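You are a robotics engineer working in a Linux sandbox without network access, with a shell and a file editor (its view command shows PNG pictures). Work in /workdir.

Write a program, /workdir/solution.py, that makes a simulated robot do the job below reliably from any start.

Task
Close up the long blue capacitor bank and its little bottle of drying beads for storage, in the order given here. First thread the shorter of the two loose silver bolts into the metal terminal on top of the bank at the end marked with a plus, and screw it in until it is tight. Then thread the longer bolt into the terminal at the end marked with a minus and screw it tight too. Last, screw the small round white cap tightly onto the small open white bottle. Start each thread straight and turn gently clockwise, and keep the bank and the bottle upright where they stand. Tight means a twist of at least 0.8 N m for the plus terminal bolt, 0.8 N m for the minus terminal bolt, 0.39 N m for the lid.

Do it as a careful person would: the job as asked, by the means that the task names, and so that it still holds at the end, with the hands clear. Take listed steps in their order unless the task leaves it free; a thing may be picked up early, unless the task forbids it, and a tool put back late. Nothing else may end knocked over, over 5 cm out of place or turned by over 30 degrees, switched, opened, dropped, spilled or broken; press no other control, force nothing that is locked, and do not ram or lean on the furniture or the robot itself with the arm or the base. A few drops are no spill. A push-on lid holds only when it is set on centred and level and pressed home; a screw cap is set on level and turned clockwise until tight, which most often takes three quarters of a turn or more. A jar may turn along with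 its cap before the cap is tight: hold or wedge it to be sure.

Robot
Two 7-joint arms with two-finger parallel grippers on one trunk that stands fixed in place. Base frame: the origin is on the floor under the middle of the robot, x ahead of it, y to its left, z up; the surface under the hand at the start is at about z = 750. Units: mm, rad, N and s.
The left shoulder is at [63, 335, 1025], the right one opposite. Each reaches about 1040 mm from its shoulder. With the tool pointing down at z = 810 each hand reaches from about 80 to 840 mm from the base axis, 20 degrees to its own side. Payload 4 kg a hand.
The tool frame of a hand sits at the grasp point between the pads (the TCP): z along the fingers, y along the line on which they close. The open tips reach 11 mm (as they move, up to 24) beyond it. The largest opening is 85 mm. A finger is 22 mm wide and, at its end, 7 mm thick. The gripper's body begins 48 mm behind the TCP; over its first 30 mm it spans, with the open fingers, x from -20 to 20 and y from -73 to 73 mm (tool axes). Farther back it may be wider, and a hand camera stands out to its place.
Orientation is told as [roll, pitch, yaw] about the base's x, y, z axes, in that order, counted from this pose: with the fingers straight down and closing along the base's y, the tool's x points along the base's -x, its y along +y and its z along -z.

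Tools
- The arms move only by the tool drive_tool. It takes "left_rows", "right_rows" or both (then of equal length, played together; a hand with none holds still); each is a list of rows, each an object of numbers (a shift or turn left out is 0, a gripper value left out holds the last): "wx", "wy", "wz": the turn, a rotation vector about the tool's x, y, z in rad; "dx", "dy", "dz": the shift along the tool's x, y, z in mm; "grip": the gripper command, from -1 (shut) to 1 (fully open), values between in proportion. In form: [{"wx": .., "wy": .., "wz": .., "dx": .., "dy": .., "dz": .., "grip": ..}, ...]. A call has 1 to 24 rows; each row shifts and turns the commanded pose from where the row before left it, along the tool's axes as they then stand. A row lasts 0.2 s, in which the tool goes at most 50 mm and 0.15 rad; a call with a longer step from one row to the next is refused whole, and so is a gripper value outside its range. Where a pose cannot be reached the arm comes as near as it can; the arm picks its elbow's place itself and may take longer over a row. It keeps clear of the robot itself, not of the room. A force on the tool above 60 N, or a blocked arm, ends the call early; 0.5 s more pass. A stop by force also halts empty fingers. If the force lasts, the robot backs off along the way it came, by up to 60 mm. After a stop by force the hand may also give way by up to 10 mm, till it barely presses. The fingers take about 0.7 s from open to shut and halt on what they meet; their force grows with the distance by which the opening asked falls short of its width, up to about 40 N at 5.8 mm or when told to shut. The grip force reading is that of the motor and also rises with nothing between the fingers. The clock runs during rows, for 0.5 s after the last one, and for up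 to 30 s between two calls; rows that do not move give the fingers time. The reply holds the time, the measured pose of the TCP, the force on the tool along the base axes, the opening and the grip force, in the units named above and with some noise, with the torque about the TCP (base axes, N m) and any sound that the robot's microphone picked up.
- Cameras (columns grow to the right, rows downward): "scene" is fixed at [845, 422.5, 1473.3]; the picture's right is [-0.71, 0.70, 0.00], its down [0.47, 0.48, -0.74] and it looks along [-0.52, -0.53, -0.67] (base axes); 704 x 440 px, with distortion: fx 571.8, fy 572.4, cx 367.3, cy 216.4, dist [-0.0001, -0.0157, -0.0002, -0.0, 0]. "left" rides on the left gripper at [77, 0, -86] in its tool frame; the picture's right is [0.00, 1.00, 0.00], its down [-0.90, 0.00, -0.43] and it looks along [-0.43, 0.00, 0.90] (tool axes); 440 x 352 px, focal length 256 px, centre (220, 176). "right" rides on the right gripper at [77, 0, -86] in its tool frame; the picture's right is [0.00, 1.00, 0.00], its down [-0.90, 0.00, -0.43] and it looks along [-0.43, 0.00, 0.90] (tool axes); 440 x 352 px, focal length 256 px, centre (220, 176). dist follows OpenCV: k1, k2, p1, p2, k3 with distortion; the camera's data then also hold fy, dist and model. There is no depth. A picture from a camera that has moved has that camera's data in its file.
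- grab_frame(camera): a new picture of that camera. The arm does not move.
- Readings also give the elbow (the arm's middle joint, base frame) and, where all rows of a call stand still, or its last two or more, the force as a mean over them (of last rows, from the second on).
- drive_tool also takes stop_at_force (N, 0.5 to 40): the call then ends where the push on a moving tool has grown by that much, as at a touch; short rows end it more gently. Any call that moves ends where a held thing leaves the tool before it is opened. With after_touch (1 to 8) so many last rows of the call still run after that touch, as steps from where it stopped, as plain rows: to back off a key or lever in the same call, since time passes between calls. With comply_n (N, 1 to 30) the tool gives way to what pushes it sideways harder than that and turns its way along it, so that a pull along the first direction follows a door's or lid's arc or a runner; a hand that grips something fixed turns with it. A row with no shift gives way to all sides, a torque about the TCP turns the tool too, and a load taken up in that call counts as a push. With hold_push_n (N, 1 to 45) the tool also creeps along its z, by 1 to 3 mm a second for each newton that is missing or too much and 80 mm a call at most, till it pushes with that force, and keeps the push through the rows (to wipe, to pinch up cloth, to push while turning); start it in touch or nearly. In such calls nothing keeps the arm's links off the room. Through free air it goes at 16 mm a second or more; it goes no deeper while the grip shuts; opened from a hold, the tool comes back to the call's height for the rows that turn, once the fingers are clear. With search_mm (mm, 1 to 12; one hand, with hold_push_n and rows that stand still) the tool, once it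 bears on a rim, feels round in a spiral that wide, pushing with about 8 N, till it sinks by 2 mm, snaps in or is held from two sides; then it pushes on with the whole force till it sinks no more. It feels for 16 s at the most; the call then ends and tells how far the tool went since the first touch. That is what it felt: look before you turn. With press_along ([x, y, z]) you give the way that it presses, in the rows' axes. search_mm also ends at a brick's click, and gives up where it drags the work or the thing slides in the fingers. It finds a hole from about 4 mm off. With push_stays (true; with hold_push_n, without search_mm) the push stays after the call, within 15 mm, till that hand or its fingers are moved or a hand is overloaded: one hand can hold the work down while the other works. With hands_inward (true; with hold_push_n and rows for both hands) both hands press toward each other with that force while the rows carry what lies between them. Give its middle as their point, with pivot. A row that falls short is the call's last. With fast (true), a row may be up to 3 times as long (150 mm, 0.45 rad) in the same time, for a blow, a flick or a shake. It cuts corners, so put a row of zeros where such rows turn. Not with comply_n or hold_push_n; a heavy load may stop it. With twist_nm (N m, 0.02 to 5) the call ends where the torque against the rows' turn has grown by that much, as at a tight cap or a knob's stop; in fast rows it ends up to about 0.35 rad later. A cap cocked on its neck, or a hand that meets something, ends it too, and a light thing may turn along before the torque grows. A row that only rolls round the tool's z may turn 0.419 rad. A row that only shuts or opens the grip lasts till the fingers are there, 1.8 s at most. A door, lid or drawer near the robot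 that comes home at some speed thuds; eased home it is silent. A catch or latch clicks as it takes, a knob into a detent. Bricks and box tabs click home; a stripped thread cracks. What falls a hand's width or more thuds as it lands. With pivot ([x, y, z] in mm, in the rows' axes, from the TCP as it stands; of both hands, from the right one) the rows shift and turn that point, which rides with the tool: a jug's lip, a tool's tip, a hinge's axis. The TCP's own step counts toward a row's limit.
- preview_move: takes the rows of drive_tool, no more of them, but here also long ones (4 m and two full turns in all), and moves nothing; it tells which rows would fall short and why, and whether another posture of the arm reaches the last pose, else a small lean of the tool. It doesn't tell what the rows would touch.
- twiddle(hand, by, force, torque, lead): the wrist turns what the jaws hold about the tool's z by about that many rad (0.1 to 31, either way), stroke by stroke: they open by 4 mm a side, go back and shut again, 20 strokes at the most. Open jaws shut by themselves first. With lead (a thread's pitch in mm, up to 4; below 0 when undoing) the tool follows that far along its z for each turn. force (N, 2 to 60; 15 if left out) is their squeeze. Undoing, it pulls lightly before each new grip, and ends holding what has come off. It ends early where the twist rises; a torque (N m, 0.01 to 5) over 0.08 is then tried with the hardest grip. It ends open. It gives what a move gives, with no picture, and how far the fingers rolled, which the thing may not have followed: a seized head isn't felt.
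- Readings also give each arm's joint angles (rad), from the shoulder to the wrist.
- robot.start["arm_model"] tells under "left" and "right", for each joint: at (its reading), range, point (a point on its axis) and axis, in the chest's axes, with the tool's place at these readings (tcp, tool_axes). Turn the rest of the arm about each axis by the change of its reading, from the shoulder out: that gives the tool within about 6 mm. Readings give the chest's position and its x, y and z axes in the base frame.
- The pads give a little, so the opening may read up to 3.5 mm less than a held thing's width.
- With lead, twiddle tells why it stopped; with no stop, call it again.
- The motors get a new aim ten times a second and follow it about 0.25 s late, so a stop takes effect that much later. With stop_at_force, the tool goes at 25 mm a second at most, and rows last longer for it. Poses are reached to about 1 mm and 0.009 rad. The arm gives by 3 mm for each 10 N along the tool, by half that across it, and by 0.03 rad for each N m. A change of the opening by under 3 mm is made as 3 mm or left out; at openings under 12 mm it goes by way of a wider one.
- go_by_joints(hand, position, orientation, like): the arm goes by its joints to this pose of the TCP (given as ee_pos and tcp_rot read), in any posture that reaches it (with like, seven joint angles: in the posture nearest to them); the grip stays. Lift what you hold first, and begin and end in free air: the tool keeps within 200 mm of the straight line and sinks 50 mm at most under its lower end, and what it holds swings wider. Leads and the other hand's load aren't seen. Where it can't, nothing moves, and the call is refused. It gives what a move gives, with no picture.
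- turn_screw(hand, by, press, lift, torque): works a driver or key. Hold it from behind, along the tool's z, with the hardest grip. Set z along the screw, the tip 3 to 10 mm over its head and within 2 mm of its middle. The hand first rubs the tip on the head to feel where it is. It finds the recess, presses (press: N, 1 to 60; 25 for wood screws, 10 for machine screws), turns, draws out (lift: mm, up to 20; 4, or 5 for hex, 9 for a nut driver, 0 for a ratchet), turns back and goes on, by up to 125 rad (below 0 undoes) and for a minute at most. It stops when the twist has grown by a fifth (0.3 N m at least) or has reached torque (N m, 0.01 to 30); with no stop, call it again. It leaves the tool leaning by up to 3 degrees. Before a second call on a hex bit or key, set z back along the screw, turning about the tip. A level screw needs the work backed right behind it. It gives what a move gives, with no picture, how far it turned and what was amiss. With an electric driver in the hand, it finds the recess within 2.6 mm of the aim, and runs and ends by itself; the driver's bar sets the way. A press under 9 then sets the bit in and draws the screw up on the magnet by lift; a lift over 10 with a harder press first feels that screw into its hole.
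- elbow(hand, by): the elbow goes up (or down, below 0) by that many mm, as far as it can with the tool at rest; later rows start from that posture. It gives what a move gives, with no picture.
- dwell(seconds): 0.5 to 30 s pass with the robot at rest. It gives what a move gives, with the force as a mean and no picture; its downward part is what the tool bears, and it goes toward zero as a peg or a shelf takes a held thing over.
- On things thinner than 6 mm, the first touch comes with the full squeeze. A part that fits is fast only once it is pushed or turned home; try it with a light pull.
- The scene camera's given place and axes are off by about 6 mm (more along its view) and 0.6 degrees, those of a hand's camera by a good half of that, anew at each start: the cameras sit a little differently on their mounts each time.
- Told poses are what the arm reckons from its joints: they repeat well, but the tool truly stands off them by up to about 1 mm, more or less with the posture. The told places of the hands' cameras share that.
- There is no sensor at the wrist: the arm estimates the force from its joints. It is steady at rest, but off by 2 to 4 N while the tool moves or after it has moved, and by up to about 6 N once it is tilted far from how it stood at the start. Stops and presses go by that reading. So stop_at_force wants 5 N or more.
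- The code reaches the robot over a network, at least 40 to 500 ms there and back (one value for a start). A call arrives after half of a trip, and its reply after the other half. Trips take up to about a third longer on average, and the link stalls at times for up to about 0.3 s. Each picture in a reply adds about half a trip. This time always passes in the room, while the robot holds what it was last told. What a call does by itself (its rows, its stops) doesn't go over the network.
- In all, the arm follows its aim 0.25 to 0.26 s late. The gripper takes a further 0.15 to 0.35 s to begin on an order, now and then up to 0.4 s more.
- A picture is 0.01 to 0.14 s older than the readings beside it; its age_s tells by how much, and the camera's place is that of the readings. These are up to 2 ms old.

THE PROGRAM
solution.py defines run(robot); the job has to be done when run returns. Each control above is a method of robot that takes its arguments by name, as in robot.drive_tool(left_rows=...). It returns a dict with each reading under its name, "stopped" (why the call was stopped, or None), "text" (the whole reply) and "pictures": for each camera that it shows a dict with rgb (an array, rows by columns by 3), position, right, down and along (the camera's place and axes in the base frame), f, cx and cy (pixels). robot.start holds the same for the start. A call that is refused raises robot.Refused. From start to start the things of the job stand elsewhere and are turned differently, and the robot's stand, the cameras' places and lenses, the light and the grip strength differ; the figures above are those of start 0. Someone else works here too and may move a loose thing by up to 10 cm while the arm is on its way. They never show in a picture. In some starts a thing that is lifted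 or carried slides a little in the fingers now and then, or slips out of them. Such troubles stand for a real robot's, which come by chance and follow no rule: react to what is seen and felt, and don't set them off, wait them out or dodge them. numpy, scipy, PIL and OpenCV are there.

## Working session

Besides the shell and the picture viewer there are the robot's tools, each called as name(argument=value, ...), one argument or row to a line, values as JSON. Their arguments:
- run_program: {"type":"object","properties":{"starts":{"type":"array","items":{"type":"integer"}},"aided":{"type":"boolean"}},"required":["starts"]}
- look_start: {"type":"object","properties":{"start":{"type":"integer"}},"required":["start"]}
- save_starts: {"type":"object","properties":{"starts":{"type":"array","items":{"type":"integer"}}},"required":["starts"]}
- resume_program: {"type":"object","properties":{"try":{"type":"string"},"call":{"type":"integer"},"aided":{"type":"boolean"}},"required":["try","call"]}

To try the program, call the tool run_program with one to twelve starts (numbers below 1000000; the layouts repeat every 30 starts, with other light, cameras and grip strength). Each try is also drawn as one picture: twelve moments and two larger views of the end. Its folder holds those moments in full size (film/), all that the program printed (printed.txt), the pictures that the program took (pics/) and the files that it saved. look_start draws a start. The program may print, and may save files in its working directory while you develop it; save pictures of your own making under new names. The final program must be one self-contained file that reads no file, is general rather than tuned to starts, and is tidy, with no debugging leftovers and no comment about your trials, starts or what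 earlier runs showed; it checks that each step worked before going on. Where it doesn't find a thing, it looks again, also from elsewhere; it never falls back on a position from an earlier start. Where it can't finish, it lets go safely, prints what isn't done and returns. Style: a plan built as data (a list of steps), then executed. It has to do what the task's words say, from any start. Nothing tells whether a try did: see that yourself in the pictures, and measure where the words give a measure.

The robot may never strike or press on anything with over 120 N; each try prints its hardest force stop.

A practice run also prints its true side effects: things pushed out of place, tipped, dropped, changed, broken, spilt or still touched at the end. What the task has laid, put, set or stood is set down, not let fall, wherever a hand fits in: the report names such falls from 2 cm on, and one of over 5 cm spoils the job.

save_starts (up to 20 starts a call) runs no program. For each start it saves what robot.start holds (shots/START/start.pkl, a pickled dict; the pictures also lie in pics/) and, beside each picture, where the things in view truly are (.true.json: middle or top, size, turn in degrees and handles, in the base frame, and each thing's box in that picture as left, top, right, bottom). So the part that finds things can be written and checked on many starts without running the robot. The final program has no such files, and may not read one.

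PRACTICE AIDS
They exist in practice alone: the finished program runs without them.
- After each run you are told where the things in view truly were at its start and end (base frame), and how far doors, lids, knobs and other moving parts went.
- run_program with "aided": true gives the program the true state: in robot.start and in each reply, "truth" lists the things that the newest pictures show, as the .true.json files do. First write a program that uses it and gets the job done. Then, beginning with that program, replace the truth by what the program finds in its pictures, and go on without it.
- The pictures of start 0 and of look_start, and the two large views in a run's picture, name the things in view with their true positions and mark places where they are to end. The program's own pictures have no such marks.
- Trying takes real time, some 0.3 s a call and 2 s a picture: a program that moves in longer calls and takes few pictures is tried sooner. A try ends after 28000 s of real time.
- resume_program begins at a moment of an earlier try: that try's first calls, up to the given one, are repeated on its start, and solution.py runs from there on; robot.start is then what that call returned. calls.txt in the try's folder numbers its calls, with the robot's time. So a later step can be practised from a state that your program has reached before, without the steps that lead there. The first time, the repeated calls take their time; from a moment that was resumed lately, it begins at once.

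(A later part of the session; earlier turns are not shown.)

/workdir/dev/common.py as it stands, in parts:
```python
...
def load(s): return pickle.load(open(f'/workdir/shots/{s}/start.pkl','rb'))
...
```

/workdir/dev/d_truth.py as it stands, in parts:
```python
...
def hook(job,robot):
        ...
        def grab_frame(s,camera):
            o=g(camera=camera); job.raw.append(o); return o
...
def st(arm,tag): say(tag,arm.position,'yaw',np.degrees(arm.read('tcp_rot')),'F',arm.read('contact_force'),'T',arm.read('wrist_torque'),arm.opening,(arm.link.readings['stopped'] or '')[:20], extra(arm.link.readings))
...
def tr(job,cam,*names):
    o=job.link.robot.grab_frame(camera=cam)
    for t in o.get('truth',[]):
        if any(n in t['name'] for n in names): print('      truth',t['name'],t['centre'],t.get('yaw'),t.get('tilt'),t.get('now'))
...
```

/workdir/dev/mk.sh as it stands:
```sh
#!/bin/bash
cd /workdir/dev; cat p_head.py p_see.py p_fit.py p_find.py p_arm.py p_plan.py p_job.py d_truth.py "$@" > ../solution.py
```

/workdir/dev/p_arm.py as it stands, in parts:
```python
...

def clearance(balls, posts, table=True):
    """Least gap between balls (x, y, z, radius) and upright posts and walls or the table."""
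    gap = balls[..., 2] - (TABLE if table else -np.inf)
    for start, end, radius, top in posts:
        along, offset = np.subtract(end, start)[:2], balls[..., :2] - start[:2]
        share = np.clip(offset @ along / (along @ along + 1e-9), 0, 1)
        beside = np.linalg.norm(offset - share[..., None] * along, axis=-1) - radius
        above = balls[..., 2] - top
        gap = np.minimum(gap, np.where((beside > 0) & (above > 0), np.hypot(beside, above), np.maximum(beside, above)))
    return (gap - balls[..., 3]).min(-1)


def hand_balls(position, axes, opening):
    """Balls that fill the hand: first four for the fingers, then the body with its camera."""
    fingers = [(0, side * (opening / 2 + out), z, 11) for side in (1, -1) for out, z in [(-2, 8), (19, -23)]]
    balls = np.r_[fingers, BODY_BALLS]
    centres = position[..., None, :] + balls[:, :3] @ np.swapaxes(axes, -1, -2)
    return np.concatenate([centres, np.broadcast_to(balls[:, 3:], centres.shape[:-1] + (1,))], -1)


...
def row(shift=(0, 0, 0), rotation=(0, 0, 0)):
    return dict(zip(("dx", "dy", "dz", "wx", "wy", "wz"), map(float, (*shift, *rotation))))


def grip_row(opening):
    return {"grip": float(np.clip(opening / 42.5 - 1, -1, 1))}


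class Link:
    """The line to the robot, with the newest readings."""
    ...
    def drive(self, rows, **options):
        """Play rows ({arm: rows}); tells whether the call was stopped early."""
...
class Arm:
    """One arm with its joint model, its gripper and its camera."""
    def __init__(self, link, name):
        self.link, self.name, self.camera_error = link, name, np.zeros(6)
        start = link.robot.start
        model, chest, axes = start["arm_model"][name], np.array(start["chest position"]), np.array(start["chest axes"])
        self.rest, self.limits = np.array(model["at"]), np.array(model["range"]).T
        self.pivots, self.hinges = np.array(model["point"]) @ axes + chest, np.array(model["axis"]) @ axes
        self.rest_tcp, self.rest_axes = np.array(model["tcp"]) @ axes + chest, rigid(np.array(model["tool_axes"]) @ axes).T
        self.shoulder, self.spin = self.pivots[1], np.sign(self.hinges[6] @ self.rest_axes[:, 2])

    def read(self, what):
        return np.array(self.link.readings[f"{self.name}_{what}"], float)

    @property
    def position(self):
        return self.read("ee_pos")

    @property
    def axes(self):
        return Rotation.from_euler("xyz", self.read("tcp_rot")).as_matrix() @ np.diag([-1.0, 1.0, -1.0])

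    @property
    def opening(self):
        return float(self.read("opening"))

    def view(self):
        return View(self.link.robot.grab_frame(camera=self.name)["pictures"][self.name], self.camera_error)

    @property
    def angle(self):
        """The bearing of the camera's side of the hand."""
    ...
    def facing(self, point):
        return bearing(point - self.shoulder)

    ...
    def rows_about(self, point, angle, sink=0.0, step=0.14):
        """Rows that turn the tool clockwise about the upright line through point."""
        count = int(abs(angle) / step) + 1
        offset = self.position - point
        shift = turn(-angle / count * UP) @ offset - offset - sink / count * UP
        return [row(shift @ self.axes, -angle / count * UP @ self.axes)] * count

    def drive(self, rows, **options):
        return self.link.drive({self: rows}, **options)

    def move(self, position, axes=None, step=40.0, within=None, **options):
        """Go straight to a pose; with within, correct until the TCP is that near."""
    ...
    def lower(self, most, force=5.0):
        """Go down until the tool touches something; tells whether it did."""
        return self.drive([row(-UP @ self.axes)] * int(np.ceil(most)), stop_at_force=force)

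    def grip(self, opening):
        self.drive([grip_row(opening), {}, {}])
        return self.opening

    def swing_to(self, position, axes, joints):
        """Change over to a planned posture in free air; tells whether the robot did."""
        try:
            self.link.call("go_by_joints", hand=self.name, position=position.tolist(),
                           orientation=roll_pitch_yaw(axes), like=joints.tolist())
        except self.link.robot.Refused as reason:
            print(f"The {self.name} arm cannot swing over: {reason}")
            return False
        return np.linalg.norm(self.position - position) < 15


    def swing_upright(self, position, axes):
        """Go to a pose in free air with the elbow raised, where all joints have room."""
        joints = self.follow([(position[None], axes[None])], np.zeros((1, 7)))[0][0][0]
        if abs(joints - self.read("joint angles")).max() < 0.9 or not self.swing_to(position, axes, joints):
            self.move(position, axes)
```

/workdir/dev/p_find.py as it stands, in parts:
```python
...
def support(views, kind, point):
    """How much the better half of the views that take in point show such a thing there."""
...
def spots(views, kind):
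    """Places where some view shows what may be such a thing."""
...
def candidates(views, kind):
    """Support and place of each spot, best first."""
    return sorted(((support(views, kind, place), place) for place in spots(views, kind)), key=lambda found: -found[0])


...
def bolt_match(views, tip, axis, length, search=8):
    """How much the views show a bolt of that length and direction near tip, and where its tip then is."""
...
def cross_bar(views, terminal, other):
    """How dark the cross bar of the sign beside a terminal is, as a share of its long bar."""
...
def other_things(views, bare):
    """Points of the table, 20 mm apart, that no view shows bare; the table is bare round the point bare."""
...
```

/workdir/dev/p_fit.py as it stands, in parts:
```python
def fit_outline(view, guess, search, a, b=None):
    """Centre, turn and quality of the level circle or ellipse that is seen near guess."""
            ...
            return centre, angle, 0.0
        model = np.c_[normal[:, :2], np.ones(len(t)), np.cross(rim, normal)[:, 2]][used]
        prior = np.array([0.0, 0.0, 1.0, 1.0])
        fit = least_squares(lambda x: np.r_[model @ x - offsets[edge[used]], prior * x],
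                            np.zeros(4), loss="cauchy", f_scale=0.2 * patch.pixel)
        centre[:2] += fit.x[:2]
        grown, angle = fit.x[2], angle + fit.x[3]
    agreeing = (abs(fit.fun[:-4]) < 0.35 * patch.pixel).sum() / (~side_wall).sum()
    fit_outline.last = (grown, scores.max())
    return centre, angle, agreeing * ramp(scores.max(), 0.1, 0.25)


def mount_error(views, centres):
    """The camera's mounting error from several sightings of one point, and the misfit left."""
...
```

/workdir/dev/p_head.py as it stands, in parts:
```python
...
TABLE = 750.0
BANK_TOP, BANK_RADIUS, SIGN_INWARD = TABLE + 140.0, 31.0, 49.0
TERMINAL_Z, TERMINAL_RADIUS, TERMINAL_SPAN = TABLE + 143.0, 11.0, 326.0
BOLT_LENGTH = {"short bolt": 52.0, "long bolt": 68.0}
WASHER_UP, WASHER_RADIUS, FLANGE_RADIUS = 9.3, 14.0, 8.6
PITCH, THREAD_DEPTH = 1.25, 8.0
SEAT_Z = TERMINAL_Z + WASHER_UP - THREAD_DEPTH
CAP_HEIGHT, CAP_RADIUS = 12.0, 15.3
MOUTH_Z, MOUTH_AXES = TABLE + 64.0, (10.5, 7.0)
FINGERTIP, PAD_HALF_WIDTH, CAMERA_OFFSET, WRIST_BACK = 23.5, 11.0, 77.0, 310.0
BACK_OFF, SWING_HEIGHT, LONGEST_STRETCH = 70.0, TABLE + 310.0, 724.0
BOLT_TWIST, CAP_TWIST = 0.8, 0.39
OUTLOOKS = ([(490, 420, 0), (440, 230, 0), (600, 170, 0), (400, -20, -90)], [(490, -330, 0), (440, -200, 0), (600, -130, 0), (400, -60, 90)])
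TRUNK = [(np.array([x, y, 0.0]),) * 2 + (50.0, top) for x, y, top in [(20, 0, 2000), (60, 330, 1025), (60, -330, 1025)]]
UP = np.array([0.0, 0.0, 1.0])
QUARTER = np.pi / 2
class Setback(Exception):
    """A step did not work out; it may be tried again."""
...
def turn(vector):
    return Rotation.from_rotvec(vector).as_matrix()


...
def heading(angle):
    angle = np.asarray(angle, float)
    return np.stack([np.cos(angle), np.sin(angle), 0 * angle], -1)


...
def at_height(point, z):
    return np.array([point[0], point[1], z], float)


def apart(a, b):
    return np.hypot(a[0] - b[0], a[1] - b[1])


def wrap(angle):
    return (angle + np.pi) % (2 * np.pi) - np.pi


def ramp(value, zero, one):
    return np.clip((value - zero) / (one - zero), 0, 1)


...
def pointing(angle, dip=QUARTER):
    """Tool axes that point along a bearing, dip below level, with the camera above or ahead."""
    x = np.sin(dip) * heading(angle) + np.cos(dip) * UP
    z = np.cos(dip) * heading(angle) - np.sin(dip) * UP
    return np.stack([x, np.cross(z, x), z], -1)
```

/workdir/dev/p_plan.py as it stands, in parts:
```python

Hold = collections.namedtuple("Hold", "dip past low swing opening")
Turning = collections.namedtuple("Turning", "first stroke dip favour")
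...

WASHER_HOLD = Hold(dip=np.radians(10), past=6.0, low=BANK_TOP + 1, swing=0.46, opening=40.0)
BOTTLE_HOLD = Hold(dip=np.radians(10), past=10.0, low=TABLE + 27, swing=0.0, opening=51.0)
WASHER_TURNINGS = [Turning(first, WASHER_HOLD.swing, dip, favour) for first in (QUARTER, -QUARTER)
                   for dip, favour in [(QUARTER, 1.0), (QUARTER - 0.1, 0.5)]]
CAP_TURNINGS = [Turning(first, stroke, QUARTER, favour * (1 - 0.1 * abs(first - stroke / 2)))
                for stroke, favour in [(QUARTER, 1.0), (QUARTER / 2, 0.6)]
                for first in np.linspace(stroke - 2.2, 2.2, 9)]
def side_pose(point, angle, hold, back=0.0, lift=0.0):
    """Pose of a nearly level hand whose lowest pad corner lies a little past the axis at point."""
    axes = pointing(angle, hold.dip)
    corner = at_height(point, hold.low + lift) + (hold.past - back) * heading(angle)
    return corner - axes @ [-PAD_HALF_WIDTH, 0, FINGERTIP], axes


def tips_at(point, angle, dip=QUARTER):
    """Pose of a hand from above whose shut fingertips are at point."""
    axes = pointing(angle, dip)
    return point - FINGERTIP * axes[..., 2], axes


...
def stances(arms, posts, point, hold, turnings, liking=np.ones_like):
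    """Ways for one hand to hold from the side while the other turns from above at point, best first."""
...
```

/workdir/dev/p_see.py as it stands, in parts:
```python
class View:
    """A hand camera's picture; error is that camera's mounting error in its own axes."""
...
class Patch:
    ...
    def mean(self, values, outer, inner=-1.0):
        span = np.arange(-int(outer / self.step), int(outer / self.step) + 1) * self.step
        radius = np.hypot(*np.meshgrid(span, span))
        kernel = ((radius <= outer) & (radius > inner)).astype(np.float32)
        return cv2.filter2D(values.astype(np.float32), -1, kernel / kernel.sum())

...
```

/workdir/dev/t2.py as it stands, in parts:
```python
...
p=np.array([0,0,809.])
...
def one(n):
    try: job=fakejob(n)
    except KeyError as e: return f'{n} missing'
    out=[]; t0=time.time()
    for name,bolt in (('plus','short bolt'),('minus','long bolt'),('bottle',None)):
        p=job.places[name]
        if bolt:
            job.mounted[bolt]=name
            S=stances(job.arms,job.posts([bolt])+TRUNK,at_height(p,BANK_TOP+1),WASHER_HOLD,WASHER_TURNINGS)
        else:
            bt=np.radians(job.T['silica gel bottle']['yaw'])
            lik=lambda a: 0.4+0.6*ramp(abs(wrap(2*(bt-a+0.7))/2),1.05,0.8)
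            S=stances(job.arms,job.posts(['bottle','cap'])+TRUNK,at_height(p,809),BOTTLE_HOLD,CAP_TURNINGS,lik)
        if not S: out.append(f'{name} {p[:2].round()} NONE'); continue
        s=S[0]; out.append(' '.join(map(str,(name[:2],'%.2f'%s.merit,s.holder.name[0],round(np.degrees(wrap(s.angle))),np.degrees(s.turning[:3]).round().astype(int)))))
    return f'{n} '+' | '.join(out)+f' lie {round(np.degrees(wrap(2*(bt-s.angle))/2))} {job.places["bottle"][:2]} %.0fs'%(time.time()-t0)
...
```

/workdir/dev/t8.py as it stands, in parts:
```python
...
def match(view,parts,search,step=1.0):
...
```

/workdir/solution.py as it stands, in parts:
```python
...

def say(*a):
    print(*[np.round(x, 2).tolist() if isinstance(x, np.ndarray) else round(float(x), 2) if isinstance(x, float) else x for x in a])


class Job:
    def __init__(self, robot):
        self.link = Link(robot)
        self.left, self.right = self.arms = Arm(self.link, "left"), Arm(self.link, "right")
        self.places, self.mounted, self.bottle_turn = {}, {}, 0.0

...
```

View /workdir/start0/pics/000_scene.png

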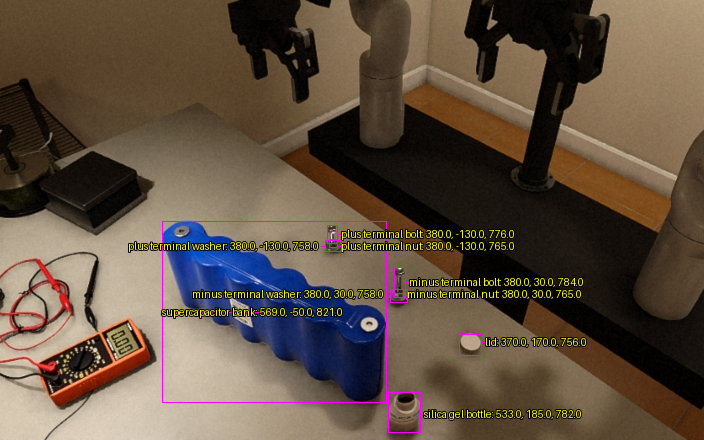

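```bash
cd /workdir/dev; cp p_job.py old_job.py
python - <<'E'
import re
s=open('p_arm.py').read()
s=s.replace("self.link, self.name, self.camera_error = link, name, np.zeros(6)","self.link, self.name, self.camera_error, self.load = link, name, np.zeros(6), None")
s=s.replace("        return np.linalg.norm(self.position - position) < 15\n\n\n","        return np.linalg.norm(self.position - position) < 15\n\n")
s=s.replace('''    def view(self):
''','''    @property
    def hanging(self):
        """How far a held thing reaches below the fingertips."""
        return self.load.hanging if self.load else 0.0

    def still_holds(self):
        return self.load is not None and abs(self.opening - self.load.width) < 2.5

    def view(self):
''')
open('p_arm.py','w').write(s.rstrip()+"\n")
s=open('p_fit.py').read()
s=s.replace("    fit_outline.last = (grown, scores.max())\n","")
open('p_fit.py','w').write(s)
s=open('p_plan.py').read()
s=s.replace('''Hold = collections.namedtuple("Hold", "dip past low swing opening")''','''Load = collections.namedtuple("Load", "name width centre down hanging")
Hold = collections.namedtuple("Hold", "dip past low swing opening")''')
s=s.replace('''WASHER_HOLD = Hold(dip=np.radians(10), past=6.0, low=BANK_TOP + 1, swing=0.46, opening=40.0)
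''','''WASHER_HOLDS = [Hold(dip=np.radians(10), past=6.0, low=BANK_TOP + 1, swing=swing, opening=40.0) for swing in (0.46, 0.25)]
''')
s=s.replace('''WASHER_TURNINGS = [Turning(first, WASHER_HOLD.swing, dip, favour) for first in (QUARTER, -QUARTER)
                   for dip, favour in [(QUARTER, 1.0), (QUARTER - 0.1, 0.5)]]
''','''WASHER_WAYS = [(hold, [Turning(first, hold.swing, dip, favour * hold.swing / 0.46) for first in (QUARTER, -QUARTER)
                       for dip, favour in [(QUARTER, 1.0), (QUARTER - 0.1, 0.5)]]) for hold in WASHER_HOLDS]
''')
open('p_plan.py','w').write(s)
E
cat > p_job.py <<'E'

class Table:
    """What is known of the things on the table, and how the arms get about among them and look at them."""

    def __init__(self, robot):
        self.link = Link(robot)
        self.arms = Arm(self.link, "left"), Arm(self.link, "right")
        self.places, self.mounted, self.clutter, self.pictures, self.surveys = {}, {}, [], [], 0

    def other(self, arm):
        return self.arms[arm is self.arms[0]]

    def posts(self, without=()):
        """What stands on the table, as upright posts and walls: start, end, radius, top."""
        sizes = {name: (WASHER_RADIUS, TABLE + length) for name, length in BOLT_LENGTH.items()}
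        sizes.update(cap=(CAP_RADIUS, TABLE + CAP_HEIGHT), bottle=(21.0, MOUTH_Z + 10))
        posts = [(self.places["plus"], self.places["minus"], BANK_RADIUS, TERMINAL_Z)] if "plus" in self.places else []
        for name, (radius, top) in sizes.items():
            if name in BOLT_LENGTH and name in self.mounted and name not in without:
                posts.append((self.places[self.mounted[name]],) * 2 + (radius, top + TERMINAL_Z - TABLE))
            elif name in self.places and name not in without:
                posts.append((self.places[name],) * 2 + (radius, top))
        return posts + ([] if "clutter" in without else [(point, point, 8.0, TABLE + 110) for point in self.clutter])

    def floor(self, start, end):
        """The lowest TCP height at which an empty upright hand passes from start to end."""
        path = np.linspace(start[:2], end[:2], 20)
        tops = [top for a, b, radius, top in self.posts() if beside(path, a, b).min() < radius + 110]
        return max(tops + [TABLE + 70 if "plus" in self.places else TERMINAL_Z]) + FINGERTIP + 12

    def travel(self, arm, position, axes, **options):
        """Up, across and down."""
        height = self.floor(arm.position, position) + arm.hanging
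        if arm.position[2] < height - 3:
            arm.move(at_height(arm.position, height))
        if position[2] < height - 3:
            arm.move(at_height(position, height), axes)
        arm.move(position, axes, **options)

    def berth(self, arm):
        place = np.array([480.0, 1.75 * arm.shoulder[1], SWING_HEIGHT])
        return place, pointing(arm.facing(place))

    def park(self, arm):
        if apart(arm.position, self.berth(arm)[0]) > 20:
            with contextlib.suppress(OutOfReach):
                self.travel(arm, *self.berth(arm))
            arm.swing_upright(*self.berth(arm))

    def views(self):
        return [View(picture, arm.camera_error) for arm, picture in self.pictures]

    def look(self, arm):
        """A new view, kept for the search for things."""
        view = arm.view()
        self.pictures.append((arm, view.picture))
        return view

    def look_closely(self, point, arm=None):
        """Two views of point from just above it, from either side."""
        arm = arm or min(self.arms, key=lambda arm: apart(arm.shoulder, point))
        self.park(self.other(arm))
        views = []
        for side in (-1, 1):
            axes = pointing(arm.facing(point) + side * QUARTER)
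            place = at_height(point - 15 * axes[:, 0], self.floor(point, point) + arm.hanging + 25)
            reach = apart(place, arm.shoulder)
            place += min(0, FARTHEST_LOOK - reach) * heading(arm.facing(place))
            self.travel(arm, place, axes)
            views.append(self.look(arm))
        return views

    def sight(self, view, what, guess, search, *half_axes):
        """Centre and turn of a round or oval thing that should be near guess."""
        centre, angle, quality = fit_outline(view, guess, search, *half_axes)
        say("  sight", what, centre, "off", centre - guess, np.degrees(angle), quality)  #D
        if quality < 0.3:
            raise Setback(f"the {what} is not where it was")
        return centre, angle

    def survey(self):
        """Take pictures from high above; each further survey takes them from other places."""
        if not self.surveys:
            self.pictures = [(arm, self.link.robot.start["pictures"][arm.name]) for arm in self.arms]
            for arm in self.arms:
                arm.swing_upright(*self.berth(arm))
        else:
            self.pictures = []
        shift = min(self.surveys, 1) * heading(2.4 * self.surveys)
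        for arm, outlooks in zip(self.arms, OUTLOOKS):
            self.park(self.other(arm))
            for x, y, degrees in outlooks:
                with contextlib.suppress(OutOfReach):
                    self.travel(arm, [x, y, SWING_HEIGHT + 10] + 40 * shift, pointing(np.radians(degrees) + 0.5 * shift[1]))
                self.look(arm)
        self.surveys += 1

    def in_place(self, name):
        """Whether a thing is in a hand or already put on, so that it need not be sought on the table."""
        return name in self.mounted or any(arm.load and arm.load.name == name for arm in self.arms)

    def find_cap(self):
        if not self.in_place("cap"):
            found = candidates(self.views(), "cap")
            say("  cap", [(round(float(s), 2), p.round().tolist()) for s, p in found[:3]])  #D
            if not found or found[0][0] < 0.35:
                raise Setback("the cap is not to be seen")
            self.places["cap"] = found[0][1]

    def calibrate(self, hand):
        """Find how a hand's camera sits on its mount by looking at the cap from six sides."""
        arm = self.arms[hand == "right"]
        self.park(self.other(arm))
        cap, views, centres = self.places["cap"], [], []
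        for side, back, aside, rise in [(1, 60, 0, 120), (1, 10, -60, 0), (1, 10, 60, 0), (-1, 10, -60, 0), (-1, 10, 60, 0), (-1, 60, 0, 120)]:
            axes = pointing(arm.facing(cap) + side * QUARTER)
            self.travel(arm, at_height(cap - axes @ [back, aside, 0], self.floor(cap, cap) + rise), axes)
            views.append(self.look(arm))
            centres.append(self.sight(views[-1], "cap", cap, 25, CAP_RADIUS)[0])
        error, cap, misfit = mount_error(views, centres)
        say("CAL", hand, error * [1, 1, 1, 1000, 1000, 1000], cap, misfit)  #D
        if misfit > 1.0:
            raise Setback("the sightings of the cap disagree")
        arm.camera_error, self.places["cap"] = error, cap

    def find_bank(self):
        """Find both terminals; once their signs are known, each keeps the name of the nearer old place."""
        views = self.views()
        kinds = ["washer" if end in self.mounted.values() else "terminal" for end in ("plus", "minus")]
        found = {kind: candidates(views, kind) for kind in set(kinds)}
        say("  bank", {k: [(round(float(s), 2), p.round().tolist()) for s, p in f[:4]] for k, f in found.items()})  #D
        pairs = [(first * second, a, b) for first, a in found[kinds[0]] for second, b in found[kinds[1]]
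                 if min(first, second) > 0.15 and abs(apart(a, b) - TERMINAL_SPAN) < 8
                 and ("plus" not in self.places or apart(a, self.places["plus"]) < apart(b, self.places["plus"]))]
        if not pairs:
            raise Setback("the bank's terminals are not to be seen")
        _, plus, minus = max(pairs, key=lambda pair: pair[0])
        self.places.update(plus=at_height(plus, TERMINAL_Z), minus=at_height(minus, TERMINAL_Z))

    def read_signs(self):
        ends = [self.places["plus"], self.places["minus"]]
        bars = [cross_bar(self.look_closely(end), end, other) for end, other in (ends, ends[::-1])]
        say("  signs", np.array(bars))  #D
        if max(bars) < 0.35 or min(bars) > 0.5 * max(bars):
            raise Setback("the signs on the bank cannot be told apart")
        self.places["plus"], self.places["minus"] = ends if bars[0] > bars[1] else ends[::-1]

    def find_bottle(self):
        if not self.in_place("cap") or "cap" not in self.mounted:
            for score, place in candidates(self.views(), "bottle")[:3]:
                close = support(self.look_closely(place), "bottle", place)
                say("  bottle", score, place, close)  #D
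                if close > 0.3:
                    self.places["bottle"] = place
                    return
            raise Setback("the bottle is not to be seen")

    def find_bolts(self):
        views = self.views()
        taken = [self.places[name] for name in ("cap", "bottle") if name in self.places]
        places = [place for place in spots(views, "bolt") if all(apart(place, other) > 28 for other in taken)]
        found = [max((*bolt_match(views, at_height(place, TABLE), UP, length), name) for name, length in BOLT_LENGTH.items())
                 for place in places]
        say("  bolts", [(round(float(s), 2), p.round().tolist(), n) for s, p, n in sorted(found, key=lambda f: -f[0])[:4]])  #D
        for bolt in BOLT_LENGTH:
            if not self.in_place(bolt):
                score, tip, _ = max([match for match in found if match[2] == bolt] + [(0.0, None, bolt)], key=lambda match: match[0])
                if score < 0.18:
                    raise Setback(f"the {bolt} is not to be seen")
                self.places[bolt] = tip + WASHER_UP * UP

    def find_clutter(self):
        points = other_things(self.views(), self.places.get("cap", self.places["bottle"]))
        for start, end, radius, _ in self.posts(["clutter"]):
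            points = points[beside(points[:, :2], start, end) > radius + 42]
        self.clutter = list(points)
        say("  clutter", len(points), {k: v.round(1).tolist() for k, v in self.places.items()})  #D


class Job(Table):
    """The work of the hands."""

    def __init__(self, robot):
        super().__init__(robot)
        self.stance, self.stroke, self.bottle_lie = None, None, 0.0

    def carrier(self):
        """The arm that holds a loose thing."""
        arm = next(arm for arm in self.arms if arm.load)
        if not arm.still_holds():
            raise Setback(f"the {arm.load.name} slipped from the fingers")
        return arm

    def pick(self, arm, name, radius, grip_up, dip, width):
        """Take a thing from above, with the fingertips grip_up over the table."""
        place, tips_z = self.places[name], TABLE + grip_up
        angles = arm.facing(place) + np.radians(np.arange(-120, 121, 10))
        room = clearance(hand_balls(*tips_at(at_height(place, tips_z), angles, dip), width + 17), self.posts([name]), table=False)
        angle = angles[np.argmax(np.minimum(room, 25) - 3 * abs(angles - arm.facing(place)))]
        say("  pick", name, arm.name, np.degrees(angle), "room", room.max())  #D
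        self.park(self.other(arm))
        arm.grip(width + 17)
        self.travel(arm, *tips_at(at_height(place, tips_z + 45), angle, dip), within=1.5)
        place = self.sight(arm.view(), name, place, 14, radius)[0]
        arm.move(*tips_at(at_height(place, tips_z + 18), angle, dip), within=0.5)
        self.places[name] = place = self.sight(arm.view(), name, place, 4, radius)[0]
        arm.move(*tips_at(at_height(place, tips_z), angle, dip), step=5, within=0.5, stop_at_force=10)
        if abs(arm.grip(0) - width) > 2.5:
            raise Setback(f"the fingers missed the {name}")
        st(arm, "  gripped")  #D
        arm.load = Load(name, width, (self.places.pop(name) - arm.position) @ arm.axes, -UP @ arm.axes, grip_up)
        arm.move(arm.position + 25 * UP, step=10)
        self.carrier()

    def sight_load(self, arm, view, radius):
        """Where the held thing is in the tool's axes."""
        centre = self.sight(view, arm.load.name, arm.position + arm.axes @ arm.load.centre, 6, radius)[0]
        return (centre - arm.position) @ arm.axes

    def pick_bolt(self, bolt, terminal):
        """Take a bolt by its head with the arm that turns it best, upright or leaning where it has to stretch."""
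        head = at_height(self.places[bolt], TABLE + BOLT_LENGTH[bolt])
        over = self.places[terminal] + (BOLT_LENGTH[bolt] + 10) * UP
        for dip, half in [(QUARTER, QUARTER), (QUARTER - 0.15, np.pi / 3), (QUARTER - 0.3, np.pi / 3)]:
            stretch = {arm: max(arm.stretch(*tips_at(over, arm.facing(over) + half, dip)),
                                arm.stretch(*tips_at(head, arm.facing(head) + np.pi / 3, dip))) for arm in self.arms}
            arm = min(stretch, key=stretch.get)
            if stretch[arm] < LONGEST_STRETCH:
                self.stroke = arm, dip, half
                say("  stroke", arm.name, np.degrees(dip), stretch[arm])  #D
                return self.pick(arm, bolt, WASHER_RADIUS, BOLT_LENGTH[bolt] - 4.2 + 5 * np.cos(dip), dip, HEAD_WIDTH)
        raise Setback(f"the {terminal} terminal is out of reach")

    def start_bolt(self, bolt, terminal):
        """Set the bolt on its hole and turn it under a light push until it withstands a pull."""
        arm, (_, dip, half) = self.carrier(), self.stroke
        hole, down, seen = self.places[terminal], arm.load.down, []
        self.park(self.other(arm))
        for side in (-1, 1):
            angle = arm.facing(hole) + side * half
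            self.travel(arm, *tips_at(hole + (arm.hanging + 14) * UP - 45 * heading(angle), angle, dip), within=1.5)
            view = arm.view()
            seen.append([self.sight_load(arm, view, WASHER_RADIUS), self.sight(view, "terminal", hole, 14, TERMINAL_RADIUS)[0]])
        washer, hole = np.mean(seen, 0)
        self.places[terminal], axes = hole, pointing(arm.facing(hole) + half, dip)
        for offset in [0 * UP, 0 * UP, *1.8 * heading(np.arange(6) * np.pi / 3)]:
            arm.move(hole + offset + 5 * UP - axes @ (washer + WASHER_UP * down), axes, step=15, within=0.5)
            if not arm.lower(12) or not arm.still_holds():
                raise Setback("the bolt did not meet the terminal")
            st(arm, "  touch")  #D
            arm.drive(arm.rows_about(hole + offset, 2 * half), hold_push_n=6, press_along=down.tolist())
            height = arm.position[2]
            st(arm, "  turned")  #D
            arm.drive([row(-down)] * 9 + [{}])
            st(arm, "  pulled")  #D
            if arm.position[2] < height + 2.5:
                arm.drive([row(5 * down), {}])
                self.mounted[bolt], arm.load = terminal, None
                self.head_z = arm.position[2] + FINGERTIP * arm.axes[2, 2]
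                return
        raise Setback("the thread did not catch")

    def run_down(self, bolt, terminal):
        """Turn a started bolt by its head, stroke by stroke, until it is seated."""
        (arm, dip, half), hole, stalls = self.stroke, self.places[terminal], 0
        arm.grip(26)
        if apart(arm.position, hole) > 20:
            self.travel(arm, *tips_at(at_height(hole, self.head_z + 25), arm.facing(hole) + half, dip), within=1.0)
            hole = at_height(self.sight(arm.view(), "washer", at_height(hole, self.head_z - BOLT_LENGTH[bolt] + 13.5), 10, WASHER_RADIUS)[0], TERMINAL_Z)
            arm.move(*tips_at(at_height(hole, self.head_z + 12), arm.facing(hole) + half, dip), within=0.7)
        total = 0  #D
        for _ in range(int(1.6 * THREAD_DEPTH / PITCH * np.pi / half)):
            arm.move(*tips_at(at_height(hole, self.head_z), arm.facing(hole) + half, dip), within=0.7)
            if abs(arm.grip(0) - HEAD_WIDTH - 0.5) > 2.5:
                raise Setback("the fingers missed the bolt's head")
            before = arm.angle
            stopped = arm.drive(arm.rows_about(hole, 2 * half, PITCH * half / np.pi), twist_nm=0.22)
            gone = wrap(before - arm.angle - half) + half
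            stalls = stalls + 1 if stopped and (gone < 1.0 or not stalls) else int(stopped)
            self.head_z -= PITCH * gone / (2 * np.pi)
            total += gone / 2 / np.pi  #D
            st(arm, f"  stroke {gone:.2f} total {total:.2f} tw {arm.twist(hole):.2f}")  #D
            arm.grip(26)
            if stalls == 2:
                break
        arm.move(arm.position + 25 * UP)
        tr(self, arm.name, "terminal bolt", "bank")  #D
        if stalls < 2:
            raise Setback("the bolt does not come to its seat")
        self.places[terminal] = at_height(self.sight(arm.view(), "washer", at_height(hole, SEAT_Z), 6, WASHER_RADIUS)[0], TERMINAL_Z)

    def options(self, point, without, ways, liking=np.ones_like):
        """Stances for work with both hands at point, best first."""
        posts = self.posts(without) + TRUNK
        found = [stance for hold, turnings in ways for stance in stances(self.arms, posts, point, hold, turnings, liking)]
        return sorted(found, key=lambda stance: -stance.merit)

    def take_stance(self, options, point):
        """Swing a hand into the first of the stances that the robot accepts, a little short of point."""
        for stance in options[:8]:
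            holder, hold = stance.holder, stance.hold
            self.park(stance.turner)
            self.park(holder)
            holder.grip(hold.opening)
            say("  stance", stance.merit, holder.name, np.degrees(stance.angle), np.degrees(np.array(stance.turning[:3])), stance.joints)  #D
            if holder.swing_to(*side_pose(point, stance.angle, hold, BACK_OFF, SWING_HEIGHT - hold.low), stance.joints):
                self.stance = stance, point
                holder.move(*side_pose(point, stance.angle, hold, BACK_OFF, 70))
                holder.move(*side_pose(point, stance.angle, hold, BACK_OFF, 12), stop_at_force=15)
                return stance
        raise Setback("the arms find no way to work there together")

    def gateway(self):
        """Where the upper hand passes, beside the holding one, on its way in and out."""
        stance, point = self.stance
        across = heading(stance.angle + QUARTER)
        return at_height(point + 130 * across * np.sign(across @ (stance.turner.shoulder - point)), TABLE + 200)

    def leave_stance(self):
        stance, point = self.stance
        holder, turner, gateway = stance.holder, stance.turner, self.gateway()
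        if apart(turner.position, point) < 100:
            turner.move(at_height(turner.position, gateway[2]))
            self.travel(turner, gateway, turner.axes) if point[2] < BANK_TOP else turner.move(gateway)
        self.park(turner)
        holder.grip(stance.hold.opening)
        holder.move(side_pose(point, holder.angle, stance.hold, BACK_OFF, 12)[0])
        holder.move(at_height(holder.position, SWING_HEIGHT))
        self.stance = None
        holder.swing_upright(*self.berth(holder))

    def tighten_bolt(self, bolt, terminal):
        """One hand's grip is too weak for the twist, so both take the washer, from the side and from above, and turn it."""
        washer = at_height(self.places[terminal], SEAT_Z)
        point = at_height(washer, BANK_TOP + 1)
        stance = self.take_stance(self.options(point, [bolt], WASHER_WAYS), point)
        holder, turner, hold, turning = stance.holder, stance.turner, stance.hold, stance.turning
        holder.move(*side_pose(washer, stance.angle, hold, 30, 12), within=1.0)
        centre = self.sight(holder.view(), "washer", washer, 5, WASHER_RADIUS)[0]
        holder.move(*side_pose(centre, stance.angle, hold, 0, 5), step=12, within=0.6, stop_at_force=10)
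        holder.settle(12)
        st(holder, "  side touch")  #D
        turner.grip(38)
        above = tips_at(at_height(washer, BANK_TOP + BOLT_LENGTH[bolt] + 5), stance.angle + turning.first, turning.dip)
        self.travel(turner, self.gateway(), above[1])
        turner.move(at_height(above[0], max(above[0][2], self.gateway()[2])), above[1], within=1.0)
        turner.move(*tips_at(at_height(washer, BANK_TOP + 12), stance.angle + turning.first, turning.dip), within=0.5, stop_at_force=10)
        turner.settle(24)
        st(turner, "  top touch")  #D
        twist = self.twist_washer({holder: centre, turner: washer}, hold)
        self.leave_stance()
        if twist < BOLT_TWIST:
            raise Setback(f"the {bolt} took only {twist:.2f} N m")

    def twist_washer(self, centres, hold):
        """Turn with both hands in small steps; gives the twist reached."""
        turner = list(centres)[1]  #D
        for n in range(2):
            idle = [arm.twist(centre) for arm, centre in centres.items()]  #D
            for arm in centres:
                if abs(arm.grip(0) - 2 * WASHER_RADIUS) > 2.5:
                    raise Setback("the fingers missed the washer")
            twists, before = [], {arm: arm.angle for arm in centres}
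            y0 = yaws(self, turner)  #D
            say("   TW0", n, np.array(idle), np.array([arm.twist(centre) for arm, centre in centres.items()]), [float(arm.read("grasp_force")) for arm in centres], y0)  #D
            for _ in range(int(hold.swing / 0.04)):
                if self.link.drive({arm: arm.rows_about(centre, 0.04, step=0.021) + [{}] * 3 for arm, centre in centres.items()}):
                    break
                twists.append(sum(arm.twist(centre) for arm, centre in centres.items()))
                each = np.array([arm.twist(centre) for arm, centre in centres.items()])  #D
                y = yaws(self, turner)  #D
                say("   TW", twists[-1], each, [arm.opening for arm in centres], np.degrees([wrap(before[arm] - arm.angle) for arm in centres]), "yaw", y - y0)  #D
                if abs(y - y0)[2] > 2: break  #D
            self.link.drive({arm: [grip_row(hold.opening), {}, {}] for arm in centres})
            say("   TW1", np.array([arm.twist(centre) for arm, centre in centres.items()]), yaws(self, turner) - y0)  #D
            self.link.drive({arm: arm.rows_about(centre, wrap(arm.angle - before[arm])) + [{}] for arm, centre in centres.items()})
        return 1.0

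    def cap_options(self):
        """Stances at the bottle, with a liking for grips in which its oval body wedges against the cap's turn."""
        def liking(angle):
            return 0.4 + 0.6 * ramp(abs(wrap(2 * (self.bottle_lie - angle + 0.7)) / 2), 1.05, 0.8)

        mouth = self.places["bottle"]
        views = self.look_closely(mouth)
        seen = [self.sight(view, "bottle", mouth, 12, *MOUTH_AXES) for view in views]
        self.places["bottle"] = mouth = np.mean([centre for centre, _ in seen], 0)
        self.bottle_lie = np.angle(sum(np.exp(2j * lie) for _, lie in seen)) / 2
        point, ways = at_height(mouth, MOUTH_Z - 5), [(BOTTLE_HOLD, CAP_TURNINGS)]
        return self.options(point, ["bottle", "cap"], ways, liking) or self.options(point, ["bottle", "cap", "clutter"], ways, liking)

    def pick_cap(self):
        self.cap_stances = self.cap_options()
        if not self.cap_stances:
            raise Setback("the arms find no way to work at the bottle")
        self.pick(self.cap_stances[0].turner, "cap", CAP_RADIUS, 2.5, QUARTER, 2 * CAP_RADIUS)

    def set_cap(self):
        """Hold the bottle with one hand and set the cap level on its neck with the other."""
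        turner, mouth = self.carrier(), self.places["bottle"]
        options, self.cap_stances = self.cap_stances or self.cap_options(), []
        stance = self.take_stance([stance for stance in options if stance.turner is turner], mouth)
        holder, hold, axes = stance.holder, stance.hold, pointing(stance.angle + stance.turning.first)
        holder.move(*side_pose(mouth, stance.angle, hold, 45, 12), within=1.0, stop_at_force=15)
        self.sight(holder.view(), "bottle", mouth, 8, *MOUTH_AXES)
        holder.move(*side_pose(mouth, stance.angle, hold), step=12, within=0.6, stop_at_force=10)
        if not 24 < holder.grip(0) < 43:
            raise Setback("the fingers missed the bottle")
        st(holder, "  side grip")  #D
        self.travel(turner, self.gateway(), axes)
        turner.move(at_height(mouth, TABLE + 185), axes, within=1.0)
        view = turner.view()
        mouth, lie = self.sight(view, "bottle", mouth, 8, *MOUTH_AXES)
        say("  bottle turned", np.degrees(wrap(2 * (lie - self.bottle_lie)) / 2))  #D
        tr(self, turner.name, "lid", "bottle")  #D
        self.places["bottle"], cap = mouth, self.sight_load(turner, view, CAP_RADIUS)
        turner.move(mouth + (CAP_HEIGHT + 5) * UP - axes @ cap, axes, step=25, within=0.5, stop_at_force=10)
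        if not turner.lower(20) or not turner.still_holds():
            raise Setback("the cap did not meet the bottle")
        st(turner, "  touch")  #D
        say("  cap top", (turner.position + turner.axes @ cap)[2])  #D
        self.mounted["cap"], turner.load = "bottle", None

    def screw_cap(self):
        (stance, _), mouth = self.stance, self.places["bottle"]
        holder, turner, turning, turned = stance.holder, stance.turner, stance.turning, 0.0

        def regrip():
            turner.grip(42)
            turner.move(at_height(mouth, turner.position[2]), pointing(stance.angle + turning.first), within=0.7)
            if abs(turner.grip(0) - 2 * CAP_RADIUS) > 2.5:
                raise Setback("the fingers missed the cap")

        stopped = False
        while not stopped and turned < 4 * np.pi:
            before = turner.angle
            stopped = turner.drive(turner.rows_about(mouth, turning.stroke, step=0.1) + [{}], hold_push_n=6, twist_nm=0.3)
            turned += wrap(before - turner.angle)
            st(turner, f"  cap {np.degrees(turned):.0f} tw {turner.twist(mouth):.2f} {holder.twist(mouth):.2f}")  #D
            regrip()
        twists = []
        y0 = yaws(self, turner)  #D
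        say("   CT0", turner.twist(mouth), holder.twist(mouth), y0)  #D
        while len(twists) < 14 and np.mean([0, 0, 0, *twists][-3:]) < 0.55:
            turner.drive(turner.rows_about(mouth, 0.04, step=0.05) + [{}] * 2)
            twists.append((2 * turner.twist(mouth) - holder.twist(mouth)) / 3)
            say("   CT", twists[-1], turner.twist(mouth), holder.twist(mouth), holder.opening, yaws(self, turner) - y0)  #D
        turner.grip(42)
        self.leave_stance()
        if max(np.convolve(twists, np.ones(3) / 3)) < CAP_TWIST + 0.05:
            raise Setback("the cap does not get tight")

    def back_off(self):
        """Bring both hands up and clear after a setback; gives the names of things that were lost."""
        lost = [arm.load.name for arm in self.arms if arm.load and not arm.still_holds()]
        for arm in self.arms:
            if not arm.still_holds():
                arm.load = None
                arm.grip(max(min(arm.opening + 12, 85), 26))
        if self.stance:
            self.leave_stance()
        for arm in sorted(self.arms, key=lambda arm: arm.position[2]):
            self.park(arm)
        return lost


Step = collections.namedtuple("Step", "words action things", defaults=[()])

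PLAN = [
    Step("look over the table", Job.survey),
    Step("find the cap", Job.find_cap),
    Step("calibrate the left camera", Job.calibrate, ("left",)),
    Step("calibrate the right camera", Job.calibrate, ("right",)),
    Step("find the bank", Job.find_bank),
    Step("read the signs on the bank", Job.read_signs),
    Step("find the bottle", Job.find_bottle),
    Step("find the bolts", Job.find_bolts),
    Step("note what else is on the table", Job.find_clutter),
    Step("pick up the short bolt", Job.pick_bolt, ("short bolt", "plus")),
    Step("thread the short bolt into the plus terminal", Job.start_bolt, ("short bolt", "plus")),
    Step("screw the short bolt in", Job.run_down, ("short bolt", "plus")),
    Step("tighten the short bolt", Job.tighten_bolt, ("short bolt", "plus")),
    Step("pick up the long bolt", Job.pick_bolt, ("long bolt", "minus")),
    Step("thread the long bolt into the minus terminal", Job.start_bolt, ("long bolt", "minus")),
    Step("screw the long bolt in", Job.run_down, ("long bolt", "minus")),
    Step("tighten the long bolt", Job.tighten_bolt, ("long bolt", "minus")),
    Step("pick up the cap", Job.pick_cap),
    Step("set the cap on the bottle", Job.set_cap),
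    Step("screw the cap tight", Job.screw_cap),
]
LOOKING = (Job.survey, Job.find_cap, Job.find_bank, Job.find_bottle, Job.find_bolts, Job.find_clutter)


def run(robot):
    job, done, setbacks = Job(robot), set(), collections.Counter()
    hook(job, robot)  #D
    while len(done) < len(PLAN) and max(setbacks.values(), default=0) < TRIES:
        step = next(step for step in PLAN if step not in done)
        say("STEP", job.link.readings["t"], step.words)  #D
        try:
            step.action(job, *step.things)
            done.add(step)
        except (Setback, robot.Refused) as trouble:
            print(f"Could not {step.words}: {trouble}.")
            setbacks[step] += 1
            lost = job.back_off()
            done -= {step for step in PLAN if step.action in LOOKING or any(step.words == f"pick up the {name}" for name in lost)}
    for step in PLAN:
        if step not in done:
            print(f"Not done: {step.words}.")
E
python - <<'E'
s=open('p_head.py').read()
s=s.replace("WASHER_UP, WASHER_RADIUS, FLANGE_RADIUS = 9.3, 14.0, 8.6","WASHER_UP, WASHER_RADIUS, FLANGE_RADIUS, HEAD_WIDTH = 9.3, 14.0, 8.6, 13.5")
s=s.replace("BACK_OFF, SWING_HEIGHT, LONGEST_STRETCH = 70.0, TABLE + 310.0, 724.0","BACK_OFF, SWING_HEIGHT, LONGEST_STRETCH, FARTHEST_LOOK = 70.0, TABLE + 310.0, 724.0, 640.0")
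s=s.replace("BOLT_TWIST, CAP_TWIST = 0.8, 0.39","BOLT_TWIST, CAP_TWIST, TRIES = 0.8, 0.39, 3")
open('p_head.py','w').write(s)
s=open('p_arm.py').read()
s=s.replace('''def clearance(balls, posts, table=True):''','''def beside(points, start, end):
    """Level distance of points (x, y) from the line between start and end."""
    along, offset = np.subtract(end, start)[:2], points - start[:2]
    share = np.clip(offset @ along / (along @ along + 1e-9), 0, 1)
    return np.linalg.norm(offset - share[..., None] * along, axis=-1)


def clearance(balls, posts, table=True):''')
s=s.replace('''        along, offset = np.subtract(end, start)[:2], balls[..., :2] - start[:2]
        share = np.clip(offset @ along / (along @ along + 1e-9), 0, 1)
        beside = np.linalg.norm(offset - share[..., None] * along, axis=-1) - radius
        above = balls[..., 2] - top
        gap = np.minimum(gap, np.where((beside > 0) & (above > 0), np.hypot(beside, above), np.maximum(beside, above)))
''','''        out, above = beside(balls[..., :2], start, end) - radius, balls[..., 2] - top
        gap = np.minimum(gap, np.where((out > 0) & (above > 0), np.hypot(out, above), np.maximum(out, above)))
''')
s=s.replace('''    def grip(self, opening):''','''    def settle(self, most):
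        """Bring the fingertips down on a surface and rest just clear of it."""
        if not self.lower(most):
            raise Setback(f"the {self.name} hand met nothing on its way down")
        self.drive([row(UP @ self.axes), {}])

    def grip(self, opening):''')
open('p_arm.py','w').write(s)
s=open('d_truth.py').read()
s+='''
def say(*a):
    print(*[np.round(x, 2).tolist() if isinstance(x, np.ndarray) else round(float(x), 2) if isinstance(x, float) else x for x in a], flush=True)
def yaws(job, arm):
    if 'truth' not in job.link.robot.start: return np.zeros(5)
    names=['plus terminal bolt','minus terminal bolt','supercapacitor bank','lid','silica gel bottle']
    T={t['name']:t for t in job.link.robot.grab_frame(camera=arm.name).get('truth',[])}
    return np.array([T[n]['yaw'] if n in T else np.nan for n in names])
'''
open('d_truth.py','w').write(s)
s=open('t2.py').read()
s=s.replace("S=stances(job.arms,job.posts([bolt])+TRUNK,at_height(p,BANK_TOP+1),WASHER_HOLD,WASHER_TURNINGS)","S=job.options(at_height(p,BANK_TOP+1),[bolt],WASHER_WAYS)")
open('t2.py','w').write(s)
E
OMP_NUM_THREADS=1 python t2.py; grep -c . ../runs/034_start60/printed.txt; cat ../runs/030_start6/printed.txt | tail -30
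```

```text
[(0, 29), (10, 30), (20, 30), (30, 29), (40, 30), (50, 25), (60, 17), (70, 10), (80, 6), (90, 4), (100, 6), (110, 10), (120, 17), (130, 25), (140, 28), (150, 17), (160, 8), (170, 2), (180, -1)]
0 pl 0.81 l 12 [90 26 90] | mi 1.00 l -90 [90 26 90] | bo 0.05 r -6 [100  45  90] lie -26 [533. 185.] 4s
1 pl 0.86 r 102 [-90  26  90] | mi 1.00 l -84 [90 26 90] | bo 0.35 r 60 [45 90 90] lie 6 [455. 327.] 4s
2 pl 1.00 l -84 [90 26 90] | mi 0.82 r 102 [-90  26  90] | bo 0.18 r 30 [45 90 90] lie 37 [547. 227.] 4s
3 pl 1.00 l -18 [90 26 90] | mi 1.00 r 12 [-90  26  90] | bo 0.41 r 66 [45 90 90] lie -78 [504. 385.] 5s
4 pl 1.00 l -84 [90 26 90] | mi 0.91 l -24 [90 26 90] | bo 0.37 r 108 [-16  90  90] lie -38 [299. 257.] 5s
5 pl 1.00 l -96 [90 26 90] | mi 0.69 r 102 [-90  26  90] | bo 0.24 r -6 [45 90 90] lie -85 [259. 183.] 5s
6 pl 1.00 l -78 [90 26 90] | mi 0.99 l -24 [90 26 90] | bo 0.37 r 96 [-16  90  90] lie -31 [373. 249.] 5s
7 pl 1.00 l -78 [90 26 90] | mi 0.83 l -102 [90 26 90] | bo 0.10 l -60 [106  90  90] lie 37 [303. 324.] 5s
8 pl 1.00 l -84 [90 26 90] | mi 0.68 l -6 [90 26 90] | bo 0.40 r 66 [45 90 90] lie -62 [513. 392.] 5s
9 pl 0.64 l -12 [90 26 90] | mi 1.00 l -96 [90 26 90] | bo 0.27 l -84 [106  90  90] lie 4 [489. 160.] 4s
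10 pl 0.36 l -6 [90 14 90] | mi 1.00 l -96 [90 26 90] | bo 0.41 r 66 [45 90 90] lie -38 [457. 418.] 5s
11 pl 0.23 l 6 [90 14 90] | mi 1.00 l -96 [90 26 90] | bo 0.35 r 72 [25 90 90] lie -54 [433. 247.] 4s
12 pl 0.77 l 12 [90 26 90] | mi 1.00 l -84 [90 26 90] | bo 0.39 r 48 [45 90 90] lie -65 [464. 424.] 5s
13 pl 0.84 l -96 [90 26 90] | mi 1.00 l -72 [90 26 90] | bo 0.25 r -30 [45 90 90] lie -27 [306.  13.] 4s
14 pl 1.00 l -96 [90 26 90] | mi 0.28 l -54 [90 14 90] | bo 0.32 l -60 [106  90  90] lie -16 [396. 302.] 5s
15 pl 1.00 l -96 [90 26 90] | mi 0.62 l 0 [90 26 90] | bo 0.35 r 66 [45 90 90] lie -90 [338. 441.] 4s
16 missing
17 pl 1.00 l -72 [90 26 90] | mi 0.51 l -6 [90 26 90] | bo 0.39 r 96 [-16  90  90] lie -49 [381. 154.] 4s
18 pl 1.00 r 12 [-90  26  90] | mi 1.00 l -18 [90 26 90] | bo 0.45 r 66 [45 90 90] lie -36 [371. 342.] 5s
19 missing
20 pl 1.00 l -84 [90 26 90] | mi 0.84 l -18 [90 26 90] | bo 0.42 r 54 [45 90 90] lie -62 [377. 322.] 4s
21 pl 0.71 l 6 [90 26 90] | mi 1.00 l -96 [90 26 90] | bo 0.42 r 84 [ 4 90 90] lie -47 [379. 286.] 4s
22 pl 1.00 l -108 [90 26 90] | mi 0.33 r 90 [-90  26  84] | bo 0.28 r 126 [-36  90  90] lie 4 [399. 238.] 4s
23 pl 0.69 l -12 [90 26 90] | mi 1.00 l -90 [90 26 90] | bo 0.42 r 66 [45 90 90] lie -85 [400. 419.] 4s
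24 pl 0.89 l -18 [90 26 90] | mi 1.00 l 12 [90 26 90] | bo 0.32 r 96 [ 4 90 90] lie 2 [495. 333.] 5s
25 pl 1.00 l -102 [90 26 90] | mi 0.43 l -24 [90 14 90] | bo 0.17 r 72 [45 90 90] lie 45 [309. 406.] 4s
26 pl 0.71 l -6 [90 26 90] | mi 1.00 l -84 [90 26 90] | bo 0.17 r 84 [25 90 90] lie 56 [348. 341.] 4s
27 missing
28 pl 0.62 l 0 [90 26 90] | mi 1.00 l -90 [90 26 90] | bo 0.27 r 66 [45 90 90] lie 87 [348. 330.] 4s
29 pl 1.00 l -102 [90 26 90] | mi 0.38 l -18 [90 14 90] | bo 0.30 r 102 [-36  90  90] lie -87 [306. 142.] 4s
2
0 2 [372.8, 248.0, 835.5] yaw [-0.11, 0.0, 130.98] F [-0.8, -0.3, 4.9] T [-0.2, -0.05, -0.04] 29.9  []
    twist -0.04 -0.04 29.9
      truth silica gel bottle [374.0, 248.0, 782.0] 65.0 0 None
      truth lid [374.0, 248.0, 814.0] -22.0 0 None
regrip [372.3, 247.5, 835.8] yaw [0.11, -0.34, -139.11] F [0.1, -1.7, 0.0] T [0.23, -0.2, 0.02] 30.4  []
1 0 [372.0, 248.3, 835.5] yaw [0.11, -0.11, -169.19] F [-0.7, -1.5, 5.9] T [-0.08, -0.26, 0.01] 30.4  []
    twist 0.01 0.03 29.9
      truth silica gel bottle [374.0, 249.0, 782.0] 66.0 0 None
      truth lid [374.0, 249.0, 813.0] -52.0 0 None
1 1 [372.0, 248.4, 835.2] yaw [-0.06, -0.23, 160.89] F [-0.7, -2.0, 5.8] T [0.1, -0.33, -0.05] 30.4  []
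    twist -0.05 0.03 29.9
      truth silica gel bottle [374.0, 248.0, 782.0] 66.0 0 None
      truth lid [374.0, 248.0, 813.0] -82.0 0 None
1 2 [372.0, 248.9, 834.7] yaw [-0.17, -0.11, 130.98] F [0.0, -0.2, 6.1] T [-0.23, -0.28, 0.0] 30.4  []
    twist 0.0 0.01 29.9
      truth silica gel bottle [374.0, 248.0, 782.0] 66.0 0 None
      truth lid [374.0, 248.0, 813.0] -112.0 0 None
regrip [372.4, 248.1, 834.8] yaw [0.11, -0.11, -139.17] F [-1.5, -1.3, 0.2] T [0.06, -0.56, -0.14] 29.9  []
2 0 [372.4, 248.8, 834.4] yaw [0.11, 0.11, -169.19] F [-0.9, -3.5, 6.9] T [-0.02, -0.26, -0.07] 29.9  []
    twist -0.07 0.18 29.9
      truth silica gel bottle [374.0, 249.0, 782.0] 66.0 0 None
      truth lid [374.0, 249.0, 812.0] -142.0 0 None
2 1 [372.4, 248.8, 834.1] yaw [0.0, 0.11, 160.6] F [0.8, -1.5, 5.4] T [0.01, -0.2, 0.08] 29.9  []
    twist 0.08 0.19 29.9
      truth silica gel bottle [374.0, 249.0, 782.0] 66.0 0 None
      truth lid [374.0, 249.0, 812.0] -172.0 0 None
2 2 [372.0, 249.1, 834.2] yaw [0.11, 0.11, 138.48] F [-0.2, -1.0, 0.5] T [0.22, -0.27, -0.1] 29.9 stopped in row 6 (ri []
    twist -0.1 0.2 29.9
      truth silica gel bottle [373.0, 249.0, 782.0] 67.0 0 None
      truth lid [373.0, 249.0, 812.0] 166.0 0 None
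```

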